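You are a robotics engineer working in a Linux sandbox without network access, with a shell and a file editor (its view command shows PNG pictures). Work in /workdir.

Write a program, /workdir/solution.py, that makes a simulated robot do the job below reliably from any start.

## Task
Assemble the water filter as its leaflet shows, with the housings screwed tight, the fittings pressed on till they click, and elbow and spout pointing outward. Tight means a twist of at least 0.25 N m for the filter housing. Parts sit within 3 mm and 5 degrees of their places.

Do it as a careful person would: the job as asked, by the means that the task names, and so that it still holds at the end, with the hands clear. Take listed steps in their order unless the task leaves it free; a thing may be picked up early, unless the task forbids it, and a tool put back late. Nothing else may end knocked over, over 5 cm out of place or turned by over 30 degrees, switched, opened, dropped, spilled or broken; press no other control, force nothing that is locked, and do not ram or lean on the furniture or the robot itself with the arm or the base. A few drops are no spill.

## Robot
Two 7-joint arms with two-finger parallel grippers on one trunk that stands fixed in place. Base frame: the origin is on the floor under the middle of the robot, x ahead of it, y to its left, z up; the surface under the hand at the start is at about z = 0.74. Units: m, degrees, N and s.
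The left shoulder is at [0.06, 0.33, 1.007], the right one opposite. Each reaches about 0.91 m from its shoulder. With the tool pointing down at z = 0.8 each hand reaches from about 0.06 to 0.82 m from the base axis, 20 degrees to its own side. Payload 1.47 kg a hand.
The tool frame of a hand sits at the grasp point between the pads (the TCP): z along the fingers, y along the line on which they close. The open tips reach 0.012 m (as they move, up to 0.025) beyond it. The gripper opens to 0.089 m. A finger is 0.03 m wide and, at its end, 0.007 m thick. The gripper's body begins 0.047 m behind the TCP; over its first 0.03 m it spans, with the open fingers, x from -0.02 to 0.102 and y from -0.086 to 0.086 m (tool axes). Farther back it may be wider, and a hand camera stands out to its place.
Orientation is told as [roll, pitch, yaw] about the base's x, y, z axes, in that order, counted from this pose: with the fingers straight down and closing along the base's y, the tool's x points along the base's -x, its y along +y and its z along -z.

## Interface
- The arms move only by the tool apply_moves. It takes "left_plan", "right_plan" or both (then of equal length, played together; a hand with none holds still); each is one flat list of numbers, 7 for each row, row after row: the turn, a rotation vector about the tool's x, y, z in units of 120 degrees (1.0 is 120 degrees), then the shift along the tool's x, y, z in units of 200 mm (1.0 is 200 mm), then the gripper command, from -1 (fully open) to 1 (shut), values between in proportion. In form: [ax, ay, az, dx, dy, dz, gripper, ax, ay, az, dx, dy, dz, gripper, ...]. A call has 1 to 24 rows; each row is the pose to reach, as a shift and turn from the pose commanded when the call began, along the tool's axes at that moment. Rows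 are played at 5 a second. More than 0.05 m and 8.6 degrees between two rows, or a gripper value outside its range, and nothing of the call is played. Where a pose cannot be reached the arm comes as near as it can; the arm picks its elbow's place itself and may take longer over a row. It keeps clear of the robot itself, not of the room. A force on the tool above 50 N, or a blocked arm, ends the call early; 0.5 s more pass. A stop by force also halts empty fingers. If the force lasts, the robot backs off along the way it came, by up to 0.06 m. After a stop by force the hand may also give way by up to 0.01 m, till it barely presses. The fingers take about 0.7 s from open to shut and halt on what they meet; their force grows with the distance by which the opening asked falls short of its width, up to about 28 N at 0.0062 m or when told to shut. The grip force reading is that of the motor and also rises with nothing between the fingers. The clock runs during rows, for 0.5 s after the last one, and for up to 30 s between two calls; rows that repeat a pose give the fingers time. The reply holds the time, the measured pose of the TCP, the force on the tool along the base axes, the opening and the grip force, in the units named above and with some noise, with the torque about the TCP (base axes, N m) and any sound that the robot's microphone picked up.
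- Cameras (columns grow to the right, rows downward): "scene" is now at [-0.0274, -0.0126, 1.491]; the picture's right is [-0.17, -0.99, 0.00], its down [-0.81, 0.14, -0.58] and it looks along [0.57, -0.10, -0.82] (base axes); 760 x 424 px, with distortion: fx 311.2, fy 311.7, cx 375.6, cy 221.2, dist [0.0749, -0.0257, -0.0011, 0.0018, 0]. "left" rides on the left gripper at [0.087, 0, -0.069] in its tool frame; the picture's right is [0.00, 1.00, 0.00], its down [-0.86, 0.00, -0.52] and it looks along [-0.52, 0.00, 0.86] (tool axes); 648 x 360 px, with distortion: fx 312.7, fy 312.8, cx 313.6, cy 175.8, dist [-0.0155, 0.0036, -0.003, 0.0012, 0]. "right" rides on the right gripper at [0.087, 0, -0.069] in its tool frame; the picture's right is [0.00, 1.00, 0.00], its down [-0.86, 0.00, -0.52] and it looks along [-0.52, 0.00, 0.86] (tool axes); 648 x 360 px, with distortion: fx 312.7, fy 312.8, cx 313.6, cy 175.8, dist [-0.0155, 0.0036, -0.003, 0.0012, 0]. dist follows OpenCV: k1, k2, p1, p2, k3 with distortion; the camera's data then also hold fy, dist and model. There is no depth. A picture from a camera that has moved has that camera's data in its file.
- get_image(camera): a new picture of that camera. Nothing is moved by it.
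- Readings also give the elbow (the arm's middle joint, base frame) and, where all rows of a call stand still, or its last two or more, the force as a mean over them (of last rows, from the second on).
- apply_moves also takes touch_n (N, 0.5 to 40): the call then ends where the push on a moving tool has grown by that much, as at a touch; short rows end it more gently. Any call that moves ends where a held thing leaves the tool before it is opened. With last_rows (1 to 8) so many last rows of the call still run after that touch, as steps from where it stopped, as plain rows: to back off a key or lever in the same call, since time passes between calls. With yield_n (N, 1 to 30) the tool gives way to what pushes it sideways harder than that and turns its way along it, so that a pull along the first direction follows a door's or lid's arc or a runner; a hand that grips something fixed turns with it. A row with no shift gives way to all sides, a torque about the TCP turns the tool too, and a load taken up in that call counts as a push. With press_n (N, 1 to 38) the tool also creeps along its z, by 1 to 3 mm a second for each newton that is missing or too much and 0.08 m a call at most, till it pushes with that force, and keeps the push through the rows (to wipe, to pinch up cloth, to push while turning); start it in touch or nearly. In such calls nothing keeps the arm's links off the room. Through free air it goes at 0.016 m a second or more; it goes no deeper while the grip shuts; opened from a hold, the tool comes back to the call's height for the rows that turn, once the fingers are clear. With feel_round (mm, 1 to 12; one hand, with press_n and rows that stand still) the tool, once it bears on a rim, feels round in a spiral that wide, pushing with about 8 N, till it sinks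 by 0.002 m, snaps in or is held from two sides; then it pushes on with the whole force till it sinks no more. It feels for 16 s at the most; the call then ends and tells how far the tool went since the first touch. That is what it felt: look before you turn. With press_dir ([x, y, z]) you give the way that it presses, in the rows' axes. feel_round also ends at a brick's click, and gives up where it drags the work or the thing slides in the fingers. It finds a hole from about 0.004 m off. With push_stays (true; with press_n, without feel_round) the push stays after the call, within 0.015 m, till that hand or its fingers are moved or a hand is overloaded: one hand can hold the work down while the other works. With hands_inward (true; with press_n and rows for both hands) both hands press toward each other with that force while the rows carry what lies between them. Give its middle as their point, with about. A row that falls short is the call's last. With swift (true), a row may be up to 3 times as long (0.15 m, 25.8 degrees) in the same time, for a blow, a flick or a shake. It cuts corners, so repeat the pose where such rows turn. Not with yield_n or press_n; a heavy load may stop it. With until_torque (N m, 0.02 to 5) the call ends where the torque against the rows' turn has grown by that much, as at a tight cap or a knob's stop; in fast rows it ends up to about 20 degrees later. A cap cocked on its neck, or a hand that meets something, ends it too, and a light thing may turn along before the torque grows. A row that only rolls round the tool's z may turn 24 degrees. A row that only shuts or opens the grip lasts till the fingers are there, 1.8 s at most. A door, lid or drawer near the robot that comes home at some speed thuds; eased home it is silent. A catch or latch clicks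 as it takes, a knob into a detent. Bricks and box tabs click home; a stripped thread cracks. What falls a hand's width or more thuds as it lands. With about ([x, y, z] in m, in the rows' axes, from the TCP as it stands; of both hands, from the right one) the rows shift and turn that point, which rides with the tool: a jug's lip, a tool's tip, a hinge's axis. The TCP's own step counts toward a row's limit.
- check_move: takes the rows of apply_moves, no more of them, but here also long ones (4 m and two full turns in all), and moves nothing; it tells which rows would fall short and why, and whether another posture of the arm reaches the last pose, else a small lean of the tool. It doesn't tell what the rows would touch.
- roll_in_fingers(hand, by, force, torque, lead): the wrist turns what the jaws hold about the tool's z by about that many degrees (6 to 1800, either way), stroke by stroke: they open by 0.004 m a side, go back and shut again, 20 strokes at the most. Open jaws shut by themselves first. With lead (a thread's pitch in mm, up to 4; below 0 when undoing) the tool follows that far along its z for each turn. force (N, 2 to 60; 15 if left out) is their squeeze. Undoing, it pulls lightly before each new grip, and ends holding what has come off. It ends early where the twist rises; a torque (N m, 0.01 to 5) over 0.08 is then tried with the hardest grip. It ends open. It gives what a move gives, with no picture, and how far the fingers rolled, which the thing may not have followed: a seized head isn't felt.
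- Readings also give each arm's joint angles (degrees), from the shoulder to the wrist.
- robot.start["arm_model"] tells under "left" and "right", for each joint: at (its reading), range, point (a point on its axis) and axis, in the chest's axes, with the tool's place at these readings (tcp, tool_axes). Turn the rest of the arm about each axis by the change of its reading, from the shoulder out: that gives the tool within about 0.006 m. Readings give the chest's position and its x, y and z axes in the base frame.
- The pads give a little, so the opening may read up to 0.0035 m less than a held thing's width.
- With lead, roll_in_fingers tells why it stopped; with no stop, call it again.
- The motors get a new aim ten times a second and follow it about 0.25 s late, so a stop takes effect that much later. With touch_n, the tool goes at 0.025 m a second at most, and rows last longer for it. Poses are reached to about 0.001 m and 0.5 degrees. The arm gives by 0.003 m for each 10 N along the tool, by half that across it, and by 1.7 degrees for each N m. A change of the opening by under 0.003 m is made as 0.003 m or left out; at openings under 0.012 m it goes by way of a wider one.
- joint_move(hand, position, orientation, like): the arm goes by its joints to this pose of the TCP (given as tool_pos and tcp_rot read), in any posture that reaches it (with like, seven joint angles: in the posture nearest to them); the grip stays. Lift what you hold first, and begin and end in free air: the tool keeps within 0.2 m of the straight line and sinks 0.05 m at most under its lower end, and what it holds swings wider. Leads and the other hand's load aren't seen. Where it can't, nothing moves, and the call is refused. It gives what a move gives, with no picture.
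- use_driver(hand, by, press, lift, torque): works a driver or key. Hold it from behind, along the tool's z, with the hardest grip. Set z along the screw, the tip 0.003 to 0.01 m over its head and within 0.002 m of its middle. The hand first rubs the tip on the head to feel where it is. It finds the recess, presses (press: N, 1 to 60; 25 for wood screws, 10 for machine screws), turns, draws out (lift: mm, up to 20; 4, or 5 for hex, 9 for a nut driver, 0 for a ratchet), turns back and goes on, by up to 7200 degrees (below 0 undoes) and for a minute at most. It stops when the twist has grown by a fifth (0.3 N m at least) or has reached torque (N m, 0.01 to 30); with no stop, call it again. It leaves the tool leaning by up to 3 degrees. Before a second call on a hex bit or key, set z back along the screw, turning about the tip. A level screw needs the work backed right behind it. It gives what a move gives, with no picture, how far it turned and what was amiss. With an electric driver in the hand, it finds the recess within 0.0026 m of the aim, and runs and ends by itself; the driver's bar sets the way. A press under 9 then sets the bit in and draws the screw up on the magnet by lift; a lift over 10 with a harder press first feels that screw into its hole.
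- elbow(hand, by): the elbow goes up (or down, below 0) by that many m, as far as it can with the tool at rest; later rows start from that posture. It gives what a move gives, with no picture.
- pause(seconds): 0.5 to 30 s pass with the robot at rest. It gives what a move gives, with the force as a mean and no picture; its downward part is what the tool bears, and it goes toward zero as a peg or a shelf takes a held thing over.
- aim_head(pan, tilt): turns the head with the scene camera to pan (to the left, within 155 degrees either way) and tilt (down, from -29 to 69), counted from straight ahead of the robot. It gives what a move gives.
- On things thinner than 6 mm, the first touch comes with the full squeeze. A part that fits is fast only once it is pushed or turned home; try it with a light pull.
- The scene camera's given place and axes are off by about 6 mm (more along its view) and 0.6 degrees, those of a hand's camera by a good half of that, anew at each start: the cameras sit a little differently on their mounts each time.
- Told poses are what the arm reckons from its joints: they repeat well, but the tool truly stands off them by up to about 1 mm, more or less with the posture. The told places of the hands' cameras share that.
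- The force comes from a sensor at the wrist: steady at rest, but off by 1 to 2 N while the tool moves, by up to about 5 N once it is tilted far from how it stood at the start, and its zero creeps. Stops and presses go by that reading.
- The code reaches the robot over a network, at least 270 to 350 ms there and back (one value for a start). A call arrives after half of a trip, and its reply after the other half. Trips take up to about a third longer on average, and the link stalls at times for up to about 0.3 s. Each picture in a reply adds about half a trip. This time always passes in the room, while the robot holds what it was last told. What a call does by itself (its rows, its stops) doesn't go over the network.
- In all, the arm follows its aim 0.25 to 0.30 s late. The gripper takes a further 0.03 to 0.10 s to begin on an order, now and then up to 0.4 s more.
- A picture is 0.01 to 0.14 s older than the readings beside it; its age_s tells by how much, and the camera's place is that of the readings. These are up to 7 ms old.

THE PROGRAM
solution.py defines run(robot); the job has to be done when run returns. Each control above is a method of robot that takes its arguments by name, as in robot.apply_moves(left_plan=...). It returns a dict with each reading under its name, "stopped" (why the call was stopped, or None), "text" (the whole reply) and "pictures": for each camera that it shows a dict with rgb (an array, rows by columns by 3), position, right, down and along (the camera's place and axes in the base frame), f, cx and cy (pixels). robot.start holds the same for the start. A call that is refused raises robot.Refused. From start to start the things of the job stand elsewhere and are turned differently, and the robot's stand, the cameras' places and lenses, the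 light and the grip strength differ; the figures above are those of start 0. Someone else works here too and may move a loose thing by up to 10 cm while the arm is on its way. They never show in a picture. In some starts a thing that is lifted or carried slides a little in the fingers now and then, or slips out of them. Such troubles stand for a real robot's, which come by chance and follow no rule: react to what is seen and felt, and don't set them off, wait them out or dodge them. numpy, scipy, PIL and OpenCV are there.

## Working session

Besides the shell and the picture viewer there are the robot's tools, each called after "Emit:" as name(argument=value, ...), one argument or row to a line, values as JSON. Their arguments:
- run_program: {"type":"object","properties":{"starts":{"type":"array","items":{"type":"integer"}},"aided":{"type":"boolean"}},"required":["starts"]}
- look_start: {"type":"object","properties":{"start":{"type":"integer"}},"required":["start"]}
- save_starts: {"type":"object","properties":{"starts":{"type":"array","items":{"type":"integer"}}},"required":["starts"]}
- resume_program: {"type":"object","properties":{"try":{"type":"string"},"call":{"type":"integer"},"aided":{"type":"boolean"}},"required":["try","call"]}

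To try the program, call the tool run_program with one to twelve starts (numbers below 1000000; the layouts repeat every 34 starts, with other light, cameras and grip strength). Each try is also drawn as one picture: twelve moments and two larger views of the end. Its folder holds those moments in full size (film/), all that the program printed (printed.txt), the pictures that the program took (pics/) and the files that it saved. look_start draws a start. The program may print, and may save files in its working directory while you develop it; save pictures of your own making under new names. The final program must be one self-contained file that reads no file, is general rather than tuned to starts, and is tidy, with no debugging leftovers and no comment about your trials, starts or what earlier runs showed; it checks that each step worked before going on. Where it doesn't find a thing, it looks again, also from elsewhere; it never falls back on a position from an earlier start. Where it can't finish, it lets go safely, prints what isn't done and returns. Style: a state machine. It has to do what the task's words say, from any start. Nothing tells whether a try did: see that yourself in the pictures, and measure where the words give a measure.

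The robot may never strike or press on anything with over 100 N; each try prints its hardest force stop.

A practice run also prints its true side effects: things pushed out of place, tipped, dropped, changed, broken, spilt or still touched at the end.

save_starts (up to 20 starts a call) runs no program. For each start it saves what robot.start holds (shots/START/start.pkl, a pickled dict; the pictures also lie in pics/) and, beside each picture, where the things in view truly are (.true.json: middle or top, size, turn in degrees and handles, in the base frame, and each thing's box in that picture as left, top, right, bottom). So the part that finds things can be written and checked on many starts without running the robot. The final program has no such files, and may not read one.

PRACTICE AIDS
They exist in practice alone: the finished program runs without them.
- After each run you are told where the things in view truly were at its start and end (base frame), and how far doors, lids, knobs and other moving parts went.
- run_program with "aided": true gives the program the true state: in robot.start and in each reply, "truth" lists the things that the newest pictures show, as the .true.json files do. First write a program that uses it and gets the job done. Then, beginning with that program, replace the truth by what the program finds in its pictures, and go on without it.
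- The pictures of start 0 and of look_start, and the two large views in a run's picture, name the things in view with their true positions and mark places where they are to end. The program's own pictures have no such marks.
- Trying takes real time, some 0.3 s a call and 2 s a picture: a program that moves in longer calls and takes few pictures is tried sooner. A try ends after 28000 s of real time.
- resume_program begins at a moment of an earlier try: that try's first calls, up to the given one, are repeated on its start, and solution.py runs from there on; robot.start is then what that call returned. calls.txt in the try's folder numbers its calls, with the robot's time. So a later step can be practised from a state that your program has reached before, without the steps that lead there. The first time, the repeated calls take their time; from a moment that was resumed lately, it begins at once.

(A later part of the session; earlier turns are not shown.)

```bash
cd /workdir; cat src/65_planner.py
```

```text
# --------------------------------------------------------------------------------------------
# Planning for one arm
# --------------------------------------------------------------------------------------------

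LIFT, LET_GO, SHUT, NARROW, MOST_LEAN, ELBOW_BULGE = 45.0, 9.0, 2.0, 16.0, 80.0, 115.0
TRUNK = Body("trunk", np.eye(4), [slab(240, 480, 0, 1080, "black"), slab(200, 200, 1080, 1600, "black")])
MARGINS = {"base": 0.7, "ring board": 0.3, "spout board": 0.3, "leaflet": 10, "spout": 4, "trunk": 10}

Goals = namedtuple("Goals", "poses costs height by_sight")  # poses for a part; from how high and how it is lowered
Move = namedtuple("Move", "cost tool joints")
Plan = namedtuple("Plan", "cost grasp pick place")
Strokes = namedtuple("Strokes", "cost tool joints angle")
NO_MOVE = Move(np.inf, None, None)


def backed(tools, distance):
    return tools @ shift(z=-distance)


def lean_cost(tools):
    return (angle_between(tools[..., :3, 2], -Z) / 40) ** 2


def slant_of(grasp):
    """Grasps of one slant differ only in where along the part and how deep they take hold."""
    return grasp.width, *np.round(grasp.tool[:3, :3], 1).flat


def blindness(kind, grasp, upside_down):
    """The cost of a grasp with which the hand's camera has not the place under the held part in
    its picture, or does not see the foot of a tall part from the side."""
    body, camera = Body(kind, np.eye(4)), grasp.tool @ CAMERA_IN_TOOL
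    if upside_down:
        camera = turned_about(camera, turn(X, 180), body.middle)
    _, down, along = point_of(inverse(camera), -25 * Z)
    eye, foot = camera[:3, 3], body.skin[body.skin[:, 2] < 25]
    hidden = body.half[2] > 30 and (angle_between(eye, Z) < 17 or np.mean(body.hides(eye, foot)) > 0.85)
    return 5 * hidden + 3 * (abs(down) > 0.52 * along)


class Planner:
    """Rates and chooses moves of one arm while the other one is parked."""

    def __init__(self, scene, arm):
        self.chain, self.joints, self.table = arm.chain, arm.joints, scene.table
        self.bodies, self.mounted = [TRUNK, *scene.obstacles()], scene.mounted
        self.other = arm.other.chain.bulk(arm.other.parked)[0]

    def gaps(self, spheres, far=20.0, ignore=()):
        """For each row of balls, its gap to each obstacle beyond that obstacle's margin."""
        gaps = [(spheres[..., 2] - spheres[..., 3]).min(1) - TABLE - 0.3,
                (spheres[..., 1] - spheres[..., 3]).min(1) - self.table[0, 1]]
        if len(spheres) == 0:
            return np.zeros((0, 2))
        low, high = (spheres[..., :3] - spheres[..., 3:]).min((0, 1)), (spheres[..., :3] + spheres[..., 3:]).max((0, 1))
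        for body in self.bodies:
            margin, extent = MARGINS.get(body.kind, 2.0), np.abs(body.pose[:3, :3]) @ body.half
            if body not in ignore and (np.abs(body.centre - (low + high) / 2) < (high - low) / 2 + extent + far + margin).all():
                gaps.append(body.ball_gaps(spheres, far + margin).min(1) - margin)
        return np.minimum(np.transpose(gaps), far)

    def link_gaps(self, joints, far=20.0, ignore=()):
        """The least gap of the arm's links and hand from the room and from the other arm."""
        own = self.chain.bulk(joints)
        apart = (norm(own[:, :, None, :3] - self.other[:, :3]) - own[:, :, None, 3] - self.other[:, 3]).min((1, 2))
        from_wall = own[:, 3:7, 1].min(1) - ELBOW_BULGE - self.table[0, 1]
        return np.min([self.gaps(own[:, 4:-3], far + 10, ignore).min(1), apart, from_wall], 0) - 10

    def rate(self, stations, ignore=()):
        """The cost of each of many moves, and the joint angles at which it begins.  A move is a
        list of stations, each with stacks of tool poses and of openings; the first two and the
        last are its farthest.  The costs tell of strained joints and of narrow gaps, and are
        infinite where a move cannot be made."""
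        first, cost = self.chain.solve(stations[0][0])
        postures, crowding = [first], np.zeros(len(cost))
        for tools, _ in stations[1:]:
            live, joints = np.flatnonzero(np.isfinite(cost)), postures[-1].copy()
            if len(live):
                joints[live], miss = self.chain.descend(tools[live], joints[live], 5)
                cost[live] = np.maximum(cost[live], self.chain.strain(joints[live], miss))
                postures.append(joints)
        for tools, openings in stations[::-1]:
            live = np.flatnonzero(np.isfinite(cost + crowding))
            if len(live):
                hands = np.array([hand_balls(opening) for opening in np.broadcast_to(openings, len(cost))[live]])
                gaps = self.gaps(placed_balls(tools[live], hands), 12, ignore)
                crowding[live] = np.maximum(crowding[live], np.where(gaps.min(1) > 0, np.sum((1 - gaps / 12) ** 4, 1) * 2, np.inf))
        live = np.flatnonzero(np.isfinite(cost + crowding))
        if len(live):
            gaps = np.min([np.minimum(self.link_gaps(joints[live]), 20) for joints in postures[:2] + postures[2:][-1:]], 0)
            cost[live] += np.where(gaps > 0, 3 * (1 - gaps / 20) ** 2, np.inf)
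        return cost + crowding, first

    def travel_cost(self, joints, start):
        return np.abs(joints - start).max(-1) / 400

    def lift_for(self, body):
        """How far a part has to rise to be clear of the seated parts that stand in it."""
        inside = [other for other in self.mounted if body.gap(other.centre[None])[0] < 0]
        return max([LIFT, *(other.centre[2] + other.half[2] + 12 - body.bottom for other in inside)])

    def rate_picks(self, body, tools, widths, openings, lift=LIFT):
        cost, joints = self.rate([(backed(tools, HOVER), openings), (raised(tools, lift), widths), (raised(tools, lift / 2), widths),
                                  (backed(tools, 35), openings), (backed(tools, 15), openings), (tools, widths), (tools, openings)], [body])
        return cost + self.travel_cost(joints, self.joints), joints

    def rate_rests(self, body, poses, slants):
        """How hard it would be to take a part from each of some resting poses.  Grasps of the given
        slants are tried first, at their costs, then those that come most nearly from its top."""
        def liking(grasp):
            return grasp.cost + slants.get(slant_of(grasp), 12 + 3 * lean_cost(grasp.tool))

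        cost, grasps = np.full(len(poses), np.inf), sorted(grasps_of(body.kind), key=liking)
        for facing in np.unique(np.round(poses[:, 2, :3], 1), axis=0):
            alike, usable = np.flatnonzero(norm(poses[:, 2, :3] - facing) < 0.1), {}
            for grasp in grasps:
                tool = poses[alike[0]] @ grasp.tool
                if tool[2, 2] < -0.45 and abs(tool[2, 1]) < 0.1 and slant_of(grasp) not in usable:
                    hand = placed_balls(tool, hand_balls(grasp.width))
                    if (hand[:, 2] - hand[:, 3]).min() > moved(poses[alike[0]], body.skin)[:, 2].min() + 0.5:
                        usable[slant_of(grasp)] = grasp
                if len(usable) == 4:
                    break
            for grasp in usable.values():
                tools = poses[alike] @ grasp.tool
                effort = self.rate_picks(body, tools, grasp.width, grasp.opening)[0] + lean_cost(tools)
                cost[alike] = np.minimum(cost[alike], effort + liking(grasp))
        return cost

    def best_place(self, body, grasp, goals, start):
        """The best way to lower a held part to one of some goals, let go and draw back."""
        tools = goals.poses @ grasp.tool
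        upright = angle_between(tools[:, :3, 2], -Z) < MOST_LEAN
        if not upright.any():
            return NO_MOVE
        tools, extra = tools[upright], np.broadcast_to(goals.costs, len(upright))[upright]
        if goals.by_sight:
            extra = extra + blindness(body.kind, grasp, goals.poses[upright][0, 2, 2] < 0)
        lowering = [(raised(tools, goals.height * share), grasp.width) for share in (1, 0.66, 0.33, 0)]
        leaving = [(backed(tools, distance), grasp.width + LET_GO) for distance in (HOVER, 30, 12, 0)]
        cost, joints = self.rate([station for pair in zip(lowering, leaving) for station in pair], [body])
        cost = cost + extra + lean_cost(tools) + self.travel_cost(joints, start)
        return Move(cost.min(), tools[cost.argmin()], joints[cost.argmin()])

    def rate_slants(self, body, goals):
        """The slants of grasp with which a part can be set at one of some goals, and their costs."""
        costs, tries = {}, Counter()
        for grasp in sorted(grasps_of(body.kind), key=lambda grasp: grasp.cost):
            slant = slant_of(grasp)
            if slant not in costs and tries[slant] < 3:
                tries[slant] += 1
                cost = self.best_place(body, grasp, goals, self.joints).cost
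                costs.update({slant: cost} if np.isfinite(cost) else {})
        return costs

    def best_plan(self, body, goals, barred, spoiled, limit):
        """The best grasp with which a part can be picked up and set at one of some goals, if it
        costs less than a limit.  Tool poses like the barred ones, and spoiled slants, cost more."""
        grasps, best = grasps_of(body.kind), Plan(limit, None, None, None)
        pose, spins = body.pose, np.eye(4)[None]
        if body.kind not in SIDED:
            spins = turn(Z, azimuth_of(pose[2]) + np.arange(0, 360, 15))
        local, slants = np.array([grasp.tool for grasp in grasps]), [slant_of(grasp) for grasp in grasps]
        tools = (pose @ spins)[None] @ local[:, None]
        leans = np.degrees(np.arccos(np.clip(-(local[:, :3, 2] @ goals.poses[:, 2, :3].T).min(1, initial=1), -1, 1)))
        hope = np.array([[grasp.cost + 1.5 * spoiled[slant]] for grasp, slant in zip(grasps, slants)])
        hope = hope + lean_cost(tools) + (tools[..., 2, 1] / 0.3) ** 2
        bound = hope + np.where(leans < MOST_LEAN, (leans / 40) ** 2, np.inf)[:, None]
        bound[(tools[..., 2, 2] > -0.4) | (np.abs(tools[..., 2, 1]) > 0.75)] = np.inf
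        for tool in barred:
            bound += 3 * ((norm(tools[..., :3, 3] - tool[:3, 3]) < 12) & (np.sum(tools[..., :3, :3] * tool[:3, :3], (-1, -2)) > 2.8))
        places, tries = {}, Counter()
        while bound.min() + 0.7 < best.cost:
            batch = np.argsort(bound, None)[:min(200, np.isfinite(bound).sum())]
            numbers, sides = np.unravel_index(batch, bound.shape)
            widths, openings = np.array([grasps[number][1:3] for number in numbers]).T
            costs, joints = self.rate_picks(body, tools[numbers, sides], widths, openings, self.lift_for(body))
            hopes, bound[numbers, sides] = costs + bound[numbers, sides], np.inf
            for i in np.argsort(hopes):
                number, pick = numbers[i], Move(costs[i], tools[numbers[i], sides[i]], joints[i])
                key = grasps[number].tool.tobytes()
                if hopes[i] + 0.2 < best.cost and key not in places and tries[slants[number]] < 8:
                    places[key] = self.best_place(body, grasps[number], goals, pick.joints)
                    tries[slants[number]] += 1
                total = hopes[i] - (leans[number] / 40) ** 2 + places.get(key, NO_MOVE).cost
                if total < best.cost:
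                    best = Plan(total, grasps[number], pick, places[key])
            bound[[tries[slant] == 8 for slant in slants]] = np.inf
        return best if best.grasp else None

    def best_strokes(self, housing):
        """The grasp on a housing's band that allows the longest, easiest turns."""
        best, headings = Strokes(np.inf, None, None, 0), -np.arange(0, 540, 7.5)
        for lean in (0, 12, -12, 24, -24, 36, -36):
            if abs(lean) / 8 + 1 > best.cost:
                break
            tools = housing.pose @ shift(z=105.5) @ turn(Z, headings) @ turn(Y, lean) @ TOOL_DOWN @ shift(z=14 - tip_depth(56))
            cost, joints = self.rate([(tools, 68), (raised(tools, -THREAD_DEPTH), 68), (raised(tools, -THREAD_DEPTH), 56)], [housing])
            entry, _ = self.rate([(backed(tools, distance), 68) for distance in (40, 20, 0)], [housing])
            smooth = (np.abs(np.diff(joints, axis=0)).max(1) < 20) & (np.abs(joints[1:, 6]) < 140) & (np.abs(joints[:-1, 6]) < 140)
            for first, steps in itertools.product(range(48), (4, 6, 8, 12, 16, 20, 24)):
                total = abs(lean) / 8 + 24 / steps + cost[first:first + steps + 1].max() + 0.2 * entry[first]
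                if smooth[first:first + steps].all() and total < best.cost:
                    best = Strokes(total, tools[first], joints[first], 7.5 * steps)
        return best

    def rate_shifts(self, body, shifts):
        """How good it would be to push a part along each of some vectors: not into other things or
        toward the table's edge, but to where it has room and is within easy reach."""
        points = moved(body.pose, body.skin)
        points = balls(points[points[:, 2] > body.bottom + 3], 0)
        gaps = [self.gaps(placed_balls(frame(origin=shifts * share), points), 30, [body])[:, 1:].min(1) for share in (0, 0.3, 0.6, 1)]
        ends = body.centre + shifts
        far, brink = norm((ends - self.chain.shoulder)[:, :2]) - 650, self.table[0, 0] + 100 - ends[:, 0]
        jam = np.maximum(np.minimum(gaps[0], 0) - np.min(gaps, 0), 0)
        return jam + (30 - gaps[-1]) / 6 + np.maximum(far, 0) / 12 + np.maximum(brink, 0) / 8

    def best_shove(self, body, seed):
        """The best of many random ways to push a part aside with the tips of the shut fingers."""
        rng, count = np.random.default_rng(seed), 4000
        length = 35 + np.clip(norm((body.centre - self.chain.shoulder)[:2]) - 700, 0, 45)
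        ways, numbers = circle(24), rng.integers(24, size=count)
        tools = turn(Z, rng.uniform(0, 360, count)) @ turn(Y, rng.uniform(-60, 60, count)) @ TOOL_DOWN
        tips = moved(tools, grid((-15, 15), [0], [tip_depth(SHUT)]))
        contacts = rng.choice(moved(body.pose, body.skin), count)
        places = contacts - 3 * Z - tips[np.arange(count), tips[..., 2].argmin(1)]
        starts = frame(origin=places - ways[numbers] * rng.uniform(10, 40, (count, 1))) @ tools
        ends = frame(origin=places + ways[numbers] * length) @ tools
        sweep = [(starts + (ends - starts) * share, SHUT) for share in np.linspace(0, 1, 7)]
        cost, joints = self.rate([(backed(starts, distance), SHUT) for distance in (HOVER, 40, 25, 12, 0)])
        live = np.flatnonzero(np.isfinite(cost))
        cost[live] += self.rate([(backed(ends[live], distance), SHUT) for distance in (HOVER, 25)]
                                + [(poses[live], SHUT) for poses, _ in sweep], [body])[0]
        aside = np.abs(np.cross(contacts - body.centre, ways[numbers])[:, 2]) / body.reach
        high = np.maximum(contacts[:, 2] - min(body.centre[2], body.bottom + 15), 0) / (body.centre[2] - body.bottom)
        cost += self.rate_shifts(body, ways * length)[numbers] + lean_cost(tools) + 3 * (aside + high)
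        best = cost.argmin()
        return Plan(cost[best], Grasp(inverse(body.pose) @ starts[best], SHUT, SHUT, 0),
                    Move(0, starts[best], joints[best]), Move(0, ends[best], None))

    def best_view(self, target, distance, earlier):
        """The best place from which to look at a point, away from the eyes of earlier views."""
        poses = grid(np.arange(0, 360, 15), (12, 24, 36, 48))
        tools = looking_at(target, distance, *poses.T)
        cost, joints = self.rate([(tools, FULL_OPENING), (raised(tools, -30), FULL_OPENING)])
        eyes = point_of(tools, CAMERA_IN_TOOL[:3, 3])
        for body in self.bodies:
            cost = cost + 2 * body.hides(target + 12 * Z, eyes) * (body.gap((target + 12 * Z)[None]) > 0)
        for eye in earlier:
            cost = cost + 6 * np.maximum(0, 1 - angle_between(eyes - target, eye - target) / 45)
        cost = cost + 3 * self.travel_cost(joints, self.joints) + lean_cost(tools)
        return Move(cost.min(), tools[cost.argmin()], joints[cost.argmin()])

    def clearance(self, joints, spheres, far, loaded):
        """The room around the arm and around some balls in its tool frame, for a stack of postures.
        A load is kept over the table.  The robot itself keeps the links off its trunk."""
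        tools = self.chain.forward(joints)[0]
        gaps = np.minimum(self.gaps(placed_balls(tools, spheres), far).min(1), self.link_gaps(joints, far, [TRUNK]))
        return np.minimum(gaps, tools[:, 0, 3] - self.table[0, 0] - far) if loaded else gaps

    def way_stations(self, goal):
        """Postures by which a way may go: above and behind the straight line, and around its ends."""
        shares, inward, up = grid((0, 0.5, 1), (0, 70, 170), (25, 60, 110, 180, 270)).T[..., None]
        seeds = self.joints + shares * (goal - self.joints)
        steps = unit((self.chain.shoulder - self.chain.forward(seeds)[0][:, :3, 3]) * (1, 1, 0)) * inward + Z * up
        seeds = np.vstack([seeds, np.repeat([self.joints, goal], 8, 0)])
        tools = frame(origin=np.vstack([steps, np.tile(45 * circle(8) + 15 * Z, (2, 1))])) @ self.chain.forward(seeds)[0]
        joints, miss = self.chain.descend(tools, seeds)
        return joints[(miss < 1) & ((joints > self.chain.limits[:, 0] + 3) & (joints < self.chain.limits[:, 1] - 3)).all(1)]

    def route(self, goal, spheres, room, loaded):
        """Postures through which the arm can go to a goal in straight lines of its joints, with
        this much room except near the ends."""
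        def has_room(joints, places):
            away = norm(places[:, None] - ends)
            leaving = end_gaps - 1.5 + 0.2 * np.maximum(away - 25, 0) - np.clip(away / 10, 0, 0.3 * np.maximum(end_gaps, 0))
            return self.clearance(joints, spheres, room, loaded) > np.minimum(leaving.min(1), room - 0.1)

        def passable(a, b):
            joints = np.linspace(nodes[a], nodes[b], 4 + int(np.abs(nodes[a] - nodes[b]).max() / 4))
            way = self.chain.forward(joints)[0][:, :3, 3]
            aside = norm(way - np.linspace(way[0], way[-1], len(way)))
            return aside.max() < 160 and way[:, 2].min() > min(way[[0, -1], 2]) - 35 and has_room(joints, way).all()

        nodes = np.vstack([self.joints, goal, self.way_stations(goal)])
        places = self.chain.forward(nodes)[0][:, :3, 3]
        ends, end_gaps = places[:2], self.clearance(nodes[:2], spheres, room, loaded)
        lengths = 150 + norm(places[:, None] - places) + np.abs(nodes[:, None] - nodes).max(2)
        queue, left = [(0.0, 0.0, [0])], {0, 1, *np.flatnonzero(has_room(nodes, places))}
        while queue:
            _, so_far, path = heapq.heappop(queue)
            if path[-1] in left and (len(path) == 1 or passable(*path[-2:])):
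                if path[-1] == 1:
                    return nodes[path[1:]]
                left.remove(path[-1])
                for node in left:
                    length = so_far + lengths[path[-1], node]
                    heapq.heappush(queue, (length + lengths[node, 1] * (node != 1), length, path + [node]))
        return None

    def stretches(self, goal, spheres, loaded):
        """The roomiest route to a goal, or None, as the last posture of each of its stretches and
        whether that stretch is narrow."""
        routes = (self.route(goal, spheres, room, loaded) for room in (35, 20, 8, 1))
        route, found = next((route for route in routes if route is not None), None), []
        if route is None:
            return None
        for start, end in itertools.pairwise([self.joints, *route]):
            way = np.linspace(start, end, 4 + int(np.abs(end - start).max() / 2))
            narrow = self.clearance(way, spheres, NARROW, False) < NARROW - 0.1
            narrow = ndimage.binary_closing(np.pad(narrow[:-1] | narrow[1:], 3), iterations=3)[3:-3]
            found += [(way[i + 1], narrow[i]) for i in range(len(narrow)) if i + 1 == len(narrow) or narrow[i] != narrow[i + 1]]
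        return found
```

```bash
cd /workdir; cat src/68_tasks.py src/70_arm.py
```

```text
# --------------------------------------------------------------------------------------------
# Choosing which arm moves which part, and where to
# --------------------------------------------------------------------------------------------

@dataclass
class Task:
    """A part to be moved: to the seat of a step or, with no step, to a free spot."""
    arm: "Arm"
    body: Body
    step: Step
    plan: Plan

    def __post_init__(self):
        self.slack = self.step.slack if self.step else rest_slack(self.body.kind)
        self.stops = self.step.stops if self.step else (LIFT + self.slack,)
        self.goal = raised(self.plan.place.tool, -self.slack) @ inverse(self.plan.grasp.tool)


def span(arm, *points):
    """How far out an arm has to reach for the farthest of some points."""
    return np.max([norm((point - arm.chain.shoulder)[..., :2]) for point in points], 0)


class Foreman:
    """Finds the next task for a step.  `barred` holds tool poses at which a grasp went wrong, and
    `spoiled` counts the slants of grasp with which a part then did not go into its seat."""

    def __init__(self, scene, arms):
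        self.scene, self.arms, self.barred = scene, arms, []
        self.spoiled, self.detours, self.tampings, self.shoves = Counter(), Counter(), Counter(), Counter()

    def seat(self, step):
        return self.scene.base.pose @ step.seat

    def nearest_arm(self, point):
        return min(self.arms, key=lambda arm: span(arm, point))

    def seat_goals(self, step):
        return Goals(raised(self.seat(step), step.slack) @ seat_spins(step.kind), 0.0, step.stops[0] - step.slack, True)

    def spot_goals(self, body, stance, arm, step):
        """Poses of a part in a stance at free spots where an arm can set it down, and from which it
        can best be taken again, on to the seat of a step if there is one."""
        placer = self.nearest_arm(self.seat(step)[:3, 3]) if step else arm
        poses, room = self.scene.free_places(body, stance)
        cost = np.where(room > 25, (np.maximum(80 - room, 0) / 25) ** 2, np.inf)
        cost += (np.maximum(self.scene.table[0, 0] + 110 - poses[..., 0, 3], 0) / 40) ** 2
        cost[(norm(poses[..., :2, 3] - body.centre[:2]) < 100) & (step is None)] = np.inf
        for one in (arm, placer):
            cost += (np.maximum(np.abs(span(one, poses[..., :3, 3]) - 490) - 90, 0) / 60) ** 2
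        goals = []
        for column, costs in zip(poses.swapaxes(0, 1), cost.T):
            for _ in range(5):
                if np.isfinite(costs.min()):
                    goals.append(column[costs.argmin()])
                    costs[norm(column[:, :3, 3] - goals[-1][:3, 3]) < 80] = np.inf
        goals, planner = np.reshape(goals, (-1, 4, 4)), Planner(self.scene, placer)
        ease = np.minimum(planner.rate_rests(body, goals, planner.rate_slants(body, self.seat_goals(step)) if step else {}), 30)
        return Goals(raised(goals, rest_slack(body.kind)), np.sqrt(1 + ease - ease.min(initial=30)) - 1, LIFT, False)

    def is_covered(self, body):
        """Whether lifting a part would push another one."""
        points = moved(raised(body.pose, np.array([0, 6, 15, 30])), body.skin)
        gaps = [other.gap(points).min(1) for other in self.scene.loose() if other is not body]
        return any(gap[1:].min() < min(-2.5, gap[0] - 1) for gap in gaps)

    def blockers(self, step):
        """The loose parts that lie in the way into the seat of a step."""
        points = moved(raised(self.seat(step), np.arange(0, step.stops[0], 7)), SKINS[step.kind])
        return [other for other in self.scene.loose() if other.gap(points).min() < 0.5]

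    def direct(self, step, bodies, limit=np.inf):
        """The easiest way to take one of some parts straight to the seat of a step."""
        seat, best = self.seat(step)[:3, 3], None
        for body, arm in sorted(itertools.product(bodies, self.arms), key=lambda pair: span(pair[1], pair[0].centre, seat)):
            if span(arm, body.centre, seat) > 900 or best and limit < 4:
                break
            plan = Planner(self.scene, arm).best_plan(body, self.seat_goals(step), self.barred, self.spoiled, limit)
            if plan:
                best, limit = Task(arm, body, step, plan), plan.cost - 0.3
        return best

    def set_aside(self, body, step):
        """Ways to set a part down at a free spot, one for each stance."""
        for stance in stances(body):
            for arm in sorted(self.arms, key=lambda arm: span(arm, body.centre)):
                plan = span(arm, body.centre) < 950 and Planner(self.scene, arm).best_plan(
                    body, self.spot_goals(body, stance, arm, step), self.barred, Counter(), np.inf)
                if plan:
                    yield Task(arm, body, None, plan)
                    break

    def detour(self, step, bodies, limit):
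        """A way to set a part down so that it is then easier to take to its seat.  With no limit
        to the cost, a way that only brings it into a handier pose will do."""
        handier = None
        for body in bodies:
            for task in self.set_aside(body, step):
                before, body.pose = body.pose, task.goal
                onward = self.direct(step, [body], limit - 3 - task.plan.cost / 4)
                body.pose = before
                if onward:
                    return task
                if limit == np.inf and self.detours[body] < 2 and not handier:
                    handier = task
        return handier

    def clearing(self, bodies):
        """A way to move the first of some parts that can be moved out of the way."""
        for body in bodies:
            if self.detours[body] < 3 and not self.is_covered(body):
                for task in self.set_aside(body, None):
                    return task
        return None

    def making_room(self, step, even_spout):
        """A way to move aside a loose part that lies near the seat of a step or near a part for it."""
        def distance(other):
            places = [body.centre for body in self.scene.loose() if body.kind == step.kind and body is not other]
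            return other.gap(np.array([self.seat(step)[:3, 3], *places])).min()

        near = [other for other in self.scene.loose() if (even_spout or other.kind != "spout") and distance(other) < 130]
        return self.counted(step, self.clearing(sorted(near, key=distance))) if self.detours[step] < 8 else None

    def failures_at(self, body):
        """For each grasp that went wrong, whether it was near a part."""
        return [norm(tool[:3, 3] - body.centre) < body.reach + 35 for tool in self.barred]

    def forget_failures_at(self, body):
        self.barred = [tool for tool, near in zip(self.barred, self.failures_at(body)) if not near]

    def shoving(self, step, failures):
        """A way to push a part aside that is for a step or in its way, if its grasp has failed so often."""
        blockers = self.blockers(step)
        for body in [*blockers, *(body for body in self.scene.loose() if body.kind == step.kind and body not in blockers)]:
            for arm in sorted(self.arms, key=lambda arm: span(arm, body.centre)):
                if sum(self.failures_at(body)) >= failures and self.shoves[body.kind] < 6 and span(arm, body.centre) < 1000:
                    plan = Planner(self.scene, arm).best_shove(body, self.shoves.total())
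                    if np.isfinite(plan.cost):
                        self.shoves[body.kind] += 1
                        return Task(arm, body, None, plan)
        return None

    def counted(self, step, detour):
        if detour:
            self.detours.update([step, detour.body])
        return detour

    def task_for(self, step):
        """The task that takes a part to the seat of a step, or else one that helps toward it."""
        blockers = self.blockers(step)
        bodies = [body for body in blockers or self.scene.loose() if body.kind == step.kind]
        if len(blockers) > min(1, len(bodies)):
            return self.counted(step, self.clearing(blockers))
        free = sorted((body for body in bodies if not self.is_covered(body)), key=lambda body: self.scene.base.gap(body.centre))
        strays = [body for body in free if self.scene.base.gap(body.centre) < body.reach]
        task = strays and self.direct(step, strays) or self.direct(step, free)
        if task and (task.plan.cost < 8 or self.detours[step]) or self.detours[step] > 7:
            return task
        return self.counted(step, self.detour(step, free, task.plan.cost if task else np.inf)) or task

    def task_with(self, arm, step, grasp, tries):
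        """What to do with the held part after some tries: take it to the seat of a step, or set it
        down in a stance or, at last, just as it hangs."""
        def choices():
            seat = [(step, self.seat_goals(step))] if step and not self.blockers(step) else []
            yield from seat if tries < 2 else []
            for stance in stances(body):
                yield None, self.spot_goals(body, stance, arm, step)
            yield from seat if tries < 5 else []
            yield None, self.spot_goals(body, lowered(body, turn(Z, np.arange(0, 360, 30)) @ arm.pose @ inverse(grasp.tool)), arm, None)

        body, planner = self.scene.held, Planner(self.scene, arm)
        for chosen, goals in choices():
            place = planner.best_place(body, grasp, goals, arm.joints)
            if np.isfinite(place.cost):
                return Task(arm, body, chosen, Plan(place.cost, grasp, None, place))
        return None

    def tamping(self, step):
        """A way to push down a ring that is caught on its collar, with a finger on either side."""
        seat, best = self.seat(step)[:3, 3], None
        for ring in self.blockers(step) if step.kind == "ring" and self.tampings[step] < 6 else []:
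            if ring.kind == "ring" and norm((ring.centre - seat)[:2]) < 8:
                downhill = 30 * ring.pose[:3, 2] + ring.centre - seat
                for arm, lean, aside in itertools.product(self.arms, (0, 12, -12, 24, -24), (0, 20, -20, 40, -40)):
                    tool = turn(Y, lean) @ TOOL_DOWN @ shift(x=13 * np.sign(lean), z=-tip_depth(TAMP_OPENING))
                    grasp = Grasp(tool, TAMP_OPENING, TAMP_OPENING, 0)
                    poses = frame(origin=seat + 6.5 * Z) @ turn(Z, azimuth_of(downhill) + aside + np.array([90, 270]))
                    place = Planner(self.scene, arm).best_place(ring, grasp, Goals(poses, 0.0, LIFT, False), arm.joints)
                    cost = place.cost + abs(aside) / 20 + abs(lean) / 12
                    if cost < (best.plan.cost if best else np.inf):
                        best = Task(arm, ring, step, Plan(cost, grasp, None, place))
        self.tampings[step] += best is not None
        return best


# --------------------------------------------------------------------------------------------
# Driving the robot
# --------------------------------------------------------------------------------------------

class Mishap(Exception):
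    """Something did not go as planned."""


def difference(a, b):
    """The distance and the angle between two poses."""
    return norm(a[:3, 3] - b[:3, 3]), norm(rotation_vector(a @ inverse(b)))


def within(a, b, distance, angle):
    return np.all(np.less(difference(a, b), (distance, angle)))


class Arm:
    """One arm with its gripper and its camera, and their latest readings."""

    def __init__(self, robot, side):
        self.robot, self.side, self.sign, self.other = robot, side, 1 if side == "left" else -1, None
        self.chain, self.camera = Chain(robot.start, side), Camera(robot.start["pictures"][side])
        self.parked = self.posture(shift(270, self.sign * 370, 1130) @ turn(Z, -self.sign * 70) @ TOOL_DOWN)
        self.opening, self.clicked = FULL_OPENING, False
        self.read(robot.start)

    def posture(self, tool):
        return self.chain.solve(tool[None])[0][0]

    def read(self, reply):
        def reading(name):
            return np.array(reply.get(f"{self.side}_{name}", reply[f"{self.side}_contact_force"]), float)

        rotation = Rotation.from_euler("xyz", reading("tcp_rot"), degrees=True).as_matrix()
        self.pose = frame(rotation, 1000 * reading("tool_pos")) @ TOOL_DOWN
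        self.joints, self.width = reading("joint angles"), 1000 * float(reading("grip_width"))
        self.force, self.torque = reading("mean force"), reading("wrist_torque")
        self.stopped = reply.get("stopped")
        self.clicked |= any(line.startswith("heard") and ("snap" in line or "click" in line)
                            for line in reply.get("text", "").splitlines())

    def call(self, control, **arguments):
        """Runs a control of the robot.  A stop that was not asked for is a mishap."""
        self.read(getattr(self.robot, control)(**arguments))
        if self.stopped and any(sign in self.stopped for sign in ("left the tool", "blocked", "its limit")):
            raise Mishap(self.stopped.split(": ")[-1].split(";")[0])

    def rest(self, seconds=0.5):
        self.call("pause", seconds=seconds)

    def look(self):
        self.rest()
        view = View(self.camera, self.robot.get_image(camera=self.side)["pictures"][self.side], self.width)
        if self.camera.wood is not None:
            view.weigh_colours()
        return view

    def follow(self, poses, **options):
        """Plays rows through some tool poses.  False if it was stopped on the way."""
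        origin = self.pose
        for first in range(0, len(poses), 24):
            steps = inverse(origin) @ np.array(poses[first:first + 24])
            grip = np.full(len(steps), np.clip(1 - 2 * self.opening / FULL_OPENING, -1, 1))
            rows = np.c_[rotation_vector(steps) / 120, steps[:, :3, 3] / 200, grip]
            self.call("apply_moves", **{f"{self.side}_plan": rows.ravel().tolist()}, **options)
            if self.stopped:
                return False
            origin = origin @ steps[-1]
        return True

    def move(self, goal):
        count = int(1 + np.max(np.divide(difference(goal, self.pose), (15, 5))))
        self.follow(blend(self.pose, goal, np.arange(1, count + 1) / count))

    def feel(self, goal, force, pace=5.0):
        """Goes straight to a pose and slows down before it.  False if it met something first."""
        length = max(difference(goal, self.pose)[0], 0.1)
        left = np.r_[np.arange(0, 8, 1.6), np.arange(8, length, pace)]
        return self.follow(blend(self.pose, goal, 1 - left[left < length][::-1] / length), touch_n=force)

    def push_down(self, force, rows, **options):
        self.follow([self.pose] * rows, press_n=force, press_dir=(-self.pose[2, :3]).tolist(), **options)

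    def unload(self, idle_force):
        """Gives way until the hand bears no more than it does in free air."""
        for _ in range(3):
            if norm(self.force - idle_force) > 4:
                self.follow([frame(origin=0.3 * (self.force - idle_force)) @ self.pose] * 2)

    def twist_about(self, point):
        """The torque on the hand about the vertical through a point, in N m."""
        return self.torque[2] + np.cross(self.pose[:3, 3] - point, self.force)[2] / 1000

    def set_opening(self, opening):
        if opening != self.opening:
            self.opening = opening
            self.follow([self.pose])

    def way_to(self, joints):
        """The tool poses on the straight line of the joints to a posture."""
        return self.chain.forward(np.linspace(self.joints, joints, 2 + int(np.abs(joints - self.joints).max() / 2)))[0][1:]

    def swing_to(self, joints):
        way = self.way_to(joints)
        orientation = Rotation.from_matrix((way[-1] @ TOOL_DOWN)[:3, :3]).as_euler("xyz", degrees=True)
        try:
            self.call("joint_move", hand=self.side, position=(way[-1, :3, 3] / 1000).tolist(),
                      orientation=orientation.tolist(), like=joints.tolist())
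        except self.robot.Refused:
            self.follow(way)
```

```bash
cd /workdir; sed -n 1,300p src/80_job.py
```

```text
# --------------------------------------------------------------------------------------------
# The state machine
# --------------------------------------------------------------------------------------------

# For the left arm: the point looked at, the camera's distance, its azimuth and its lean.
OVERVIEWS = [((600, 380), 470, 30, 36), ((570, 370), 440, 82, 33), ((440, 300), 440, 180, 33),
             ((590, 160), 440, -90, 33), ((700, 90), 440, -60, 27)]
MOST_MISHAPS, MOST_VIEWS = 50, 24
EMPTY_WIDTH, SCREW_OPENING, PLUG_TIP = 2.5, 68.0, 102.0
SNUG, TIGHT, TIGHT_ENOUGH = 0.15, 0.5, 0.35  # twists in N m


@dataclass
class Screwing:
    """A housing that is being screwed on: the foot of its axis, the tool's pose at the start of
    a stroke as seen from there, the angle of a stroke, and the angle turned so far."""
    step: Step
    foot: np.ndarray
    grip: np.ndarray
    stroke: float
    turned: float = 0.0
    strokes: int = 0


class Job:
    """Each state is a method that does one thing, checks it, and returns the next state.

    survey -> decide, and from there by one of these ways back to decide:
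        hunt
        inspect
        reach -> grasp -> carry -> align -> insert (-> press) -> release (-> check)
        reach -> shove
        replan -> carry -> ...
        tamp -> check
        straddle -> stroke <-> tighten -> withdraw
    or at last (give_up ->) finish.  A mishap in any state leads through `recover` to `decide`.
    """

    def __init__(self, robot):
        self.robot, self.arms = robot, [Arm(robot, side) for side in ("left", "right")]
        self.arms[0].other, self.arms[1].other = self.arms[::-1]
        self.views = [View(arm.camera, robot.start["pictures"][arm.side], arm.width) for arm in self.arms]
        self.scene = self.foreman = self.task = self.screwing = None
        self.arm, self.way_out = self.arms[0], None  # the arm at work, and where it can draw back to
        self.as_taken = self.in_hand = None  # the held part's pose in the tool: as gripped, as last seen
        self.idle_force, self.tries = np.zeros(3), 0
        self.seated, self.secured = {}, set()  # the part of each step; those screwed or clicked on
        self.searched, self.rounds, self.misses, self.mishaps = defaultdict(list), Counter(), Counter(), 0
        self.inspected = None  # how things stood at the last inspection

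    def run(self, state):
        while state:
            try:
                state = state()
            except (Mishap, self.robot.Refused) as mishap:
                self.mishaps += 1
                print(f"While in '{state.__name__}': {mishap}")
                state = self.recover if self.mishaps < MOST_MISHAPS + 10 else None
        self.report()

    # ---- Helpers

    def is_seated(self, step):
        return step in self.seated and self.seated[step] in self.scene.mounted

    def is_done(self, step):
        return self.is_seated(step) and (step.kind not in ("housing", *FITTINGS) or self.seated[step] in self.secured)

    def open_steps(self):
        """The steps of the earliest stage that is not complete."""
        steps = [step for step in STEPS if not self.is_done(step)]
        return [step for step in steps if step.stage == steps[0].stage]

    def note_seated(self, step, body, sunk=0.0):
        self.scene.mount(body, raised(step.seat, -sunk))
        self.seated[step] = body

    def travel(self, arm, joints, opening=None):
        """Takes an arm to a posture by a free way, with the other arm parked.  The fingers close to
        a new opening before they leave, or open to it when they are there."""
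        if np.abs(arm.other.joints - arm.other.parked).max() > 25 and joints is not arm.parked:
            self.travel(arm.other, arm.other.parked)
        self.arm, self.way_out, opening = arm, None, opening or arm.opening
        arm.set_opening(min(opening, arm.opening))
        spheres, loaded = hand_balls(round(arm.width)), self.scene.held is not None and arm is self.task.arm
        if loaded:
            spheres = np.vstack([spheres, load_balls(self.scene.held.kind, self.in_hand)])
        stretches = Planner(self.scene, arm).stretches(joints, spheres, loaded)
        if stretches is None:
            raise Mishap(f"the {arm.side} arm has no free way")
        for posture, narrow in stretches:
            start = arm.pose
            if not narrow:
                arm.swing_to(posture)
            elif not arm.follow(arm.way_to(posture), touch_n=10):
                self.way_out = start
                raise Mishap(f"the {arm.side} hand met something on its way")
        arm.set_opening(opening)

    def view_of(self, target, distance, earlier):
        """A view of a point from another side than some earlier ones, or None if no hand gets there."""
        for arm in sorted(self.arms, key=lambda arm: span(arm, target)):
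            move = Planner(self.scene, arm).best_view(target, distance, earlier)
            if np.isfinite(move.cost):
                self.travel(arm, move.joints)
                return arm.look()
        return None

    def lose(self, body):
        self.scene.lose(body)
        self.searched[body.kind], self.views = [], []

    def next_lookout(self, kind):
        """The next place at which to look for a missing thing: the hints, then all over the table."""
        searched = self.searched[kind]
        sweep = grid((440, 660), self.scene.table[:, 1].mean() + np.arange(-480, 481, 240), [TABLE + 20])
        sweep = sweep[np.argsort(norm(sweep - searched[0]))] if searched else sweep
        places = [(hint, 70) for hint in self.scene.hints.get(kind, []) if len(searched) < 12] + [(place, 120) for place in sweep]
        return next((place for place, apart in places if all(norm((place - other)[:2]) > apart for other in searched)), None)

    def see_base(self, view, step, *but):
        """The base's pose as a close view of a seat shows it."""
        pose = self.scene.sight_base(view, step.seat, *but)
        if pose is None:
            self.lose(self.scene.base)
            raise Mishap("the base is not where it was")
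        return pose

    def tool_at(self, height):
        """The tool pose that holds the part at a height over its goal."""
        return raised(self.task.goal, height) @ inverse(self.in_hand)

    def height(self):
        """How far the held part is over its goal."""
        return (self.arm.pose @ self.in_hand - self.task.goal)[2] @ (*self.task.body.middle, 1)

    def mind_grip(self):
        if self.arm.width < EMPTY_WIDTH:
            raise Mishap(f"the {self.task.body.kind} slipped out of the fingers")

    # ---- Finding things

    def survey(self):
        """Looks over the table with both hand cameras and builds the model of it."""
        for arm in self.arms:
            arm.other.swing_to(arm.other.parked)
            for (x, y), distance, azimuth, lean in OVERVIEWS:
                arm.swing_to(arm.posture(looking_at((x, arm.sign * y, TABLE), distance, arm.sign * azimuth, lean)))
                self.views.append(arm.look())
        cameras = [arm.camera for arm in self.arms]
        for camera in cameras:
            own = [view for view in self.views if view.camera is camera]
            place_mount(camera, own)
            find_wood(camera, own)
        reconcile(self.views, cameras)
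        for view in self.views:
            view.weigh_colours()
        self.scene = Scene(find_table(self.views))
        self.foreman = Foreman(self.scene, self.arms)
        self.scene.take_stock(self.views)
        return self.decide

    def hunt(self):
        """Looks for a missing thing at one more place, from several sides."""
        kind, target = next((kind, place) for kind in self.scene.missing() if (place := self.next_lookout(kind)) is not None)
        self.searched[kind].append(target)
        for _ in range(3):
            eyes = [view.eye for view in self.views if norm(view.eye - target) < 480]
            if view := self.view_of(target, 420 if kind in FURNISHINGS else 330, eyes):
                self.views = [*self.views[1 - MOST_VIEWS:], view]
        if self.views:
            self.scene.take_stock(self.views)
        return self.decide

    def exposed(self):
        """The steps whose parts stand on the base with nothing yet to hold them."""
        topmost = {tuple(step.seat[:2, 3]): step for step in filter(self.is_seated, STEPS)}
        return [step for step in topmost.values() if step.kind in (*CARTRIDGES, "plug")]

    def inspect(self):
        """Makes sure that the cartridges and plugs are still in place before they are covered."""
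        view, steps = None, self.exposed()
        for step in steps[1:] + steps[:1]:
            body = self.seated[step]
            if view is None or clearness(view, body, self.scene.without(body)) < 1.1:
                view = self.view_of(body.centre, 280, [])
                if view is None:
                    continue
                self.see_base(view, step)
            if not self.scene.confirm(body, view, FREE / 2):
                self.lose(body)
                raise Mishap(f"the {body.kind} has left its seat")
        return self.decide

    # ---- Choosing

    def adopt(self, step):
        """Counts a part as seated if it is seen at the seat of a step."""
        seat = self.foreman.seat(step)
        for body in self.scene.loose():
            if body.kind == step.kind and step.kind not in FITTINGS:
                offset, lean = body.centre - point_of(seat, body.middle), tilt(body.pose)
                sunk = THREAD_DEPTH * (step.kind == "housing")
                if norm(offset[:2]) < 3 and -3 - sunk < offset[2] < 2.5 and min(lean, 180 - lean if step.kind in TWO_ENDED else lean) < 4:
                    self.note_seated(step, body, np.clip(-offset[2], 0, sunk))
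                    return

    def decide(self):
        """Chooses what to do next."""
        def urgency(step):
            nearness = min(span(arm, self.foreman.seat(step)[:3, 3]) for arm in self.arms)
            return len(self.foreman.blockers(step)), step.kind != "spout", nearness

        if self.mishaps >= MOST_MISHAPS:
            return self.give_up
        if self.scene.held:
            return self.replan
        missing = self.scene.missing()
        if any(self.next_lookout(kind) is not None for kind in missing):
            return self.hunt
        if "base" in missing:
            return self.search_again(["base"])
        for step in self.open_steps():
            if not self.is_seated(step):
                self.adopt(step)
        steps = sorted(self.open_steps(), key=urgency, reverse=True)
        if any(map(self.is_seated, steps)):
            return self.straddle
        if steps and steps[0].stage > 3 and self.inspected != (progress := (steps[0].stage, len(self.secured), self.mishaps)):
            self.inspected = progress
            return self.inspect
        # A part that was put on a seat and is missing may still be there.
        ready = [step for step in steps if step not in self.seated or step.kind not in missing]
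        for step in ready:
            if task := self.foreman.tamping(step) or self.foreman.shoving(step, 4) or self.foreman.task_for(step):
                self.task = task
                return self.reach if task.plan.pick else self.tamp
        for step in steps:
            rounds = self.rounds[step.kind]
            if task := self.foreman.making_room(step, rounds > 1) or rounds and self.foreman.shoving(step, 0):
                self.task = task
                return self.reach
        return self.search_again([step.kind for step in steps]) if steps else self.finish

    def search_again(self, kinds):
        """The state that looks afresh for the things of one of some kinds, if that is worth it."""
        kind = min(kinds, key=lambda kind: self.rounds[kind])
        self.rounds[kind] += 1
        if self.rounds[kind] > 3:
            return self.give_up
        if not self.scene.settle(kind):
            self.searched[kind] = []
            for body in self.scene.loose():
                if body.kind == kind:
                    self.lose(body)
        return self.decide

    def replan(self):
        """Chooses anew where to take the held part."""
        self.tries += 1
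        self.foreman.spoiled[slant_of(self.task.plan.grasp)] += self.tries == 1
        grasp = self.task.plan.grasp._replace(tool=inverse(self.in_hand))
        step = self.task.step if self.scene.all_of("base") else None
        task = self.foreman.task_with(self.task.arm, step, grasp, self.tries)
        if task is None or self.tries > 8:
            return self.lay_down
        self.task = task
        return self.carry

    # ---- Moving a part

    def reach(self):
        """Brings the hand over the part and makes sure that all is still as planned."""
        arm, body, plan = self.task.arm, self.task.body, self.task.plan
        self.foreman.barred.append(plan.pick.tool)
        self.travel(arm, plan.pick.joints, plan.grasp.opening)
        view, before = arm.look(), body.pose
        gone = [other for other in self.scene.vanished(view) if other is not body]
        gone += [] if self.scene.confirm(body, view, body.freedom * (1, 1, 0.25, 0.3, 0.3, 1)) else [body]
        for other in gone:
            self.lose(other)
        tool = body.pose @ inverse(before) @ plan.pick.tool
        if gone or not within(tool, plan.pick.tool, 6, 7):
            raise Mishap(f"things near the {body.kind} are not where they were")
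        self.task.plan = plan._replace(pick=plan.pick._replace(tool=tool))
        return self.shove if plan.grasp.opening == SHUT else self.grasp

    def shove(self):
        """Pushes a part gently aside with the shut fingers.  Then it has to be found anew."""
        arm, body, plan = self.task.arm, self.task.body, self.task.plan
        self.way_out = backed(plan.pick.tool, HOVER)
        arm.move(self.way_out)
        if arm.feel(plan.pick.tool, 4):
            arm.feel(plan.place.tool, 6, 3)
            self.foreman.forget_failures_at(body)
        self.lose(body)
        self.way_out = backed(arm.pose, HOVER)
        arm.move(self.way_out)
```

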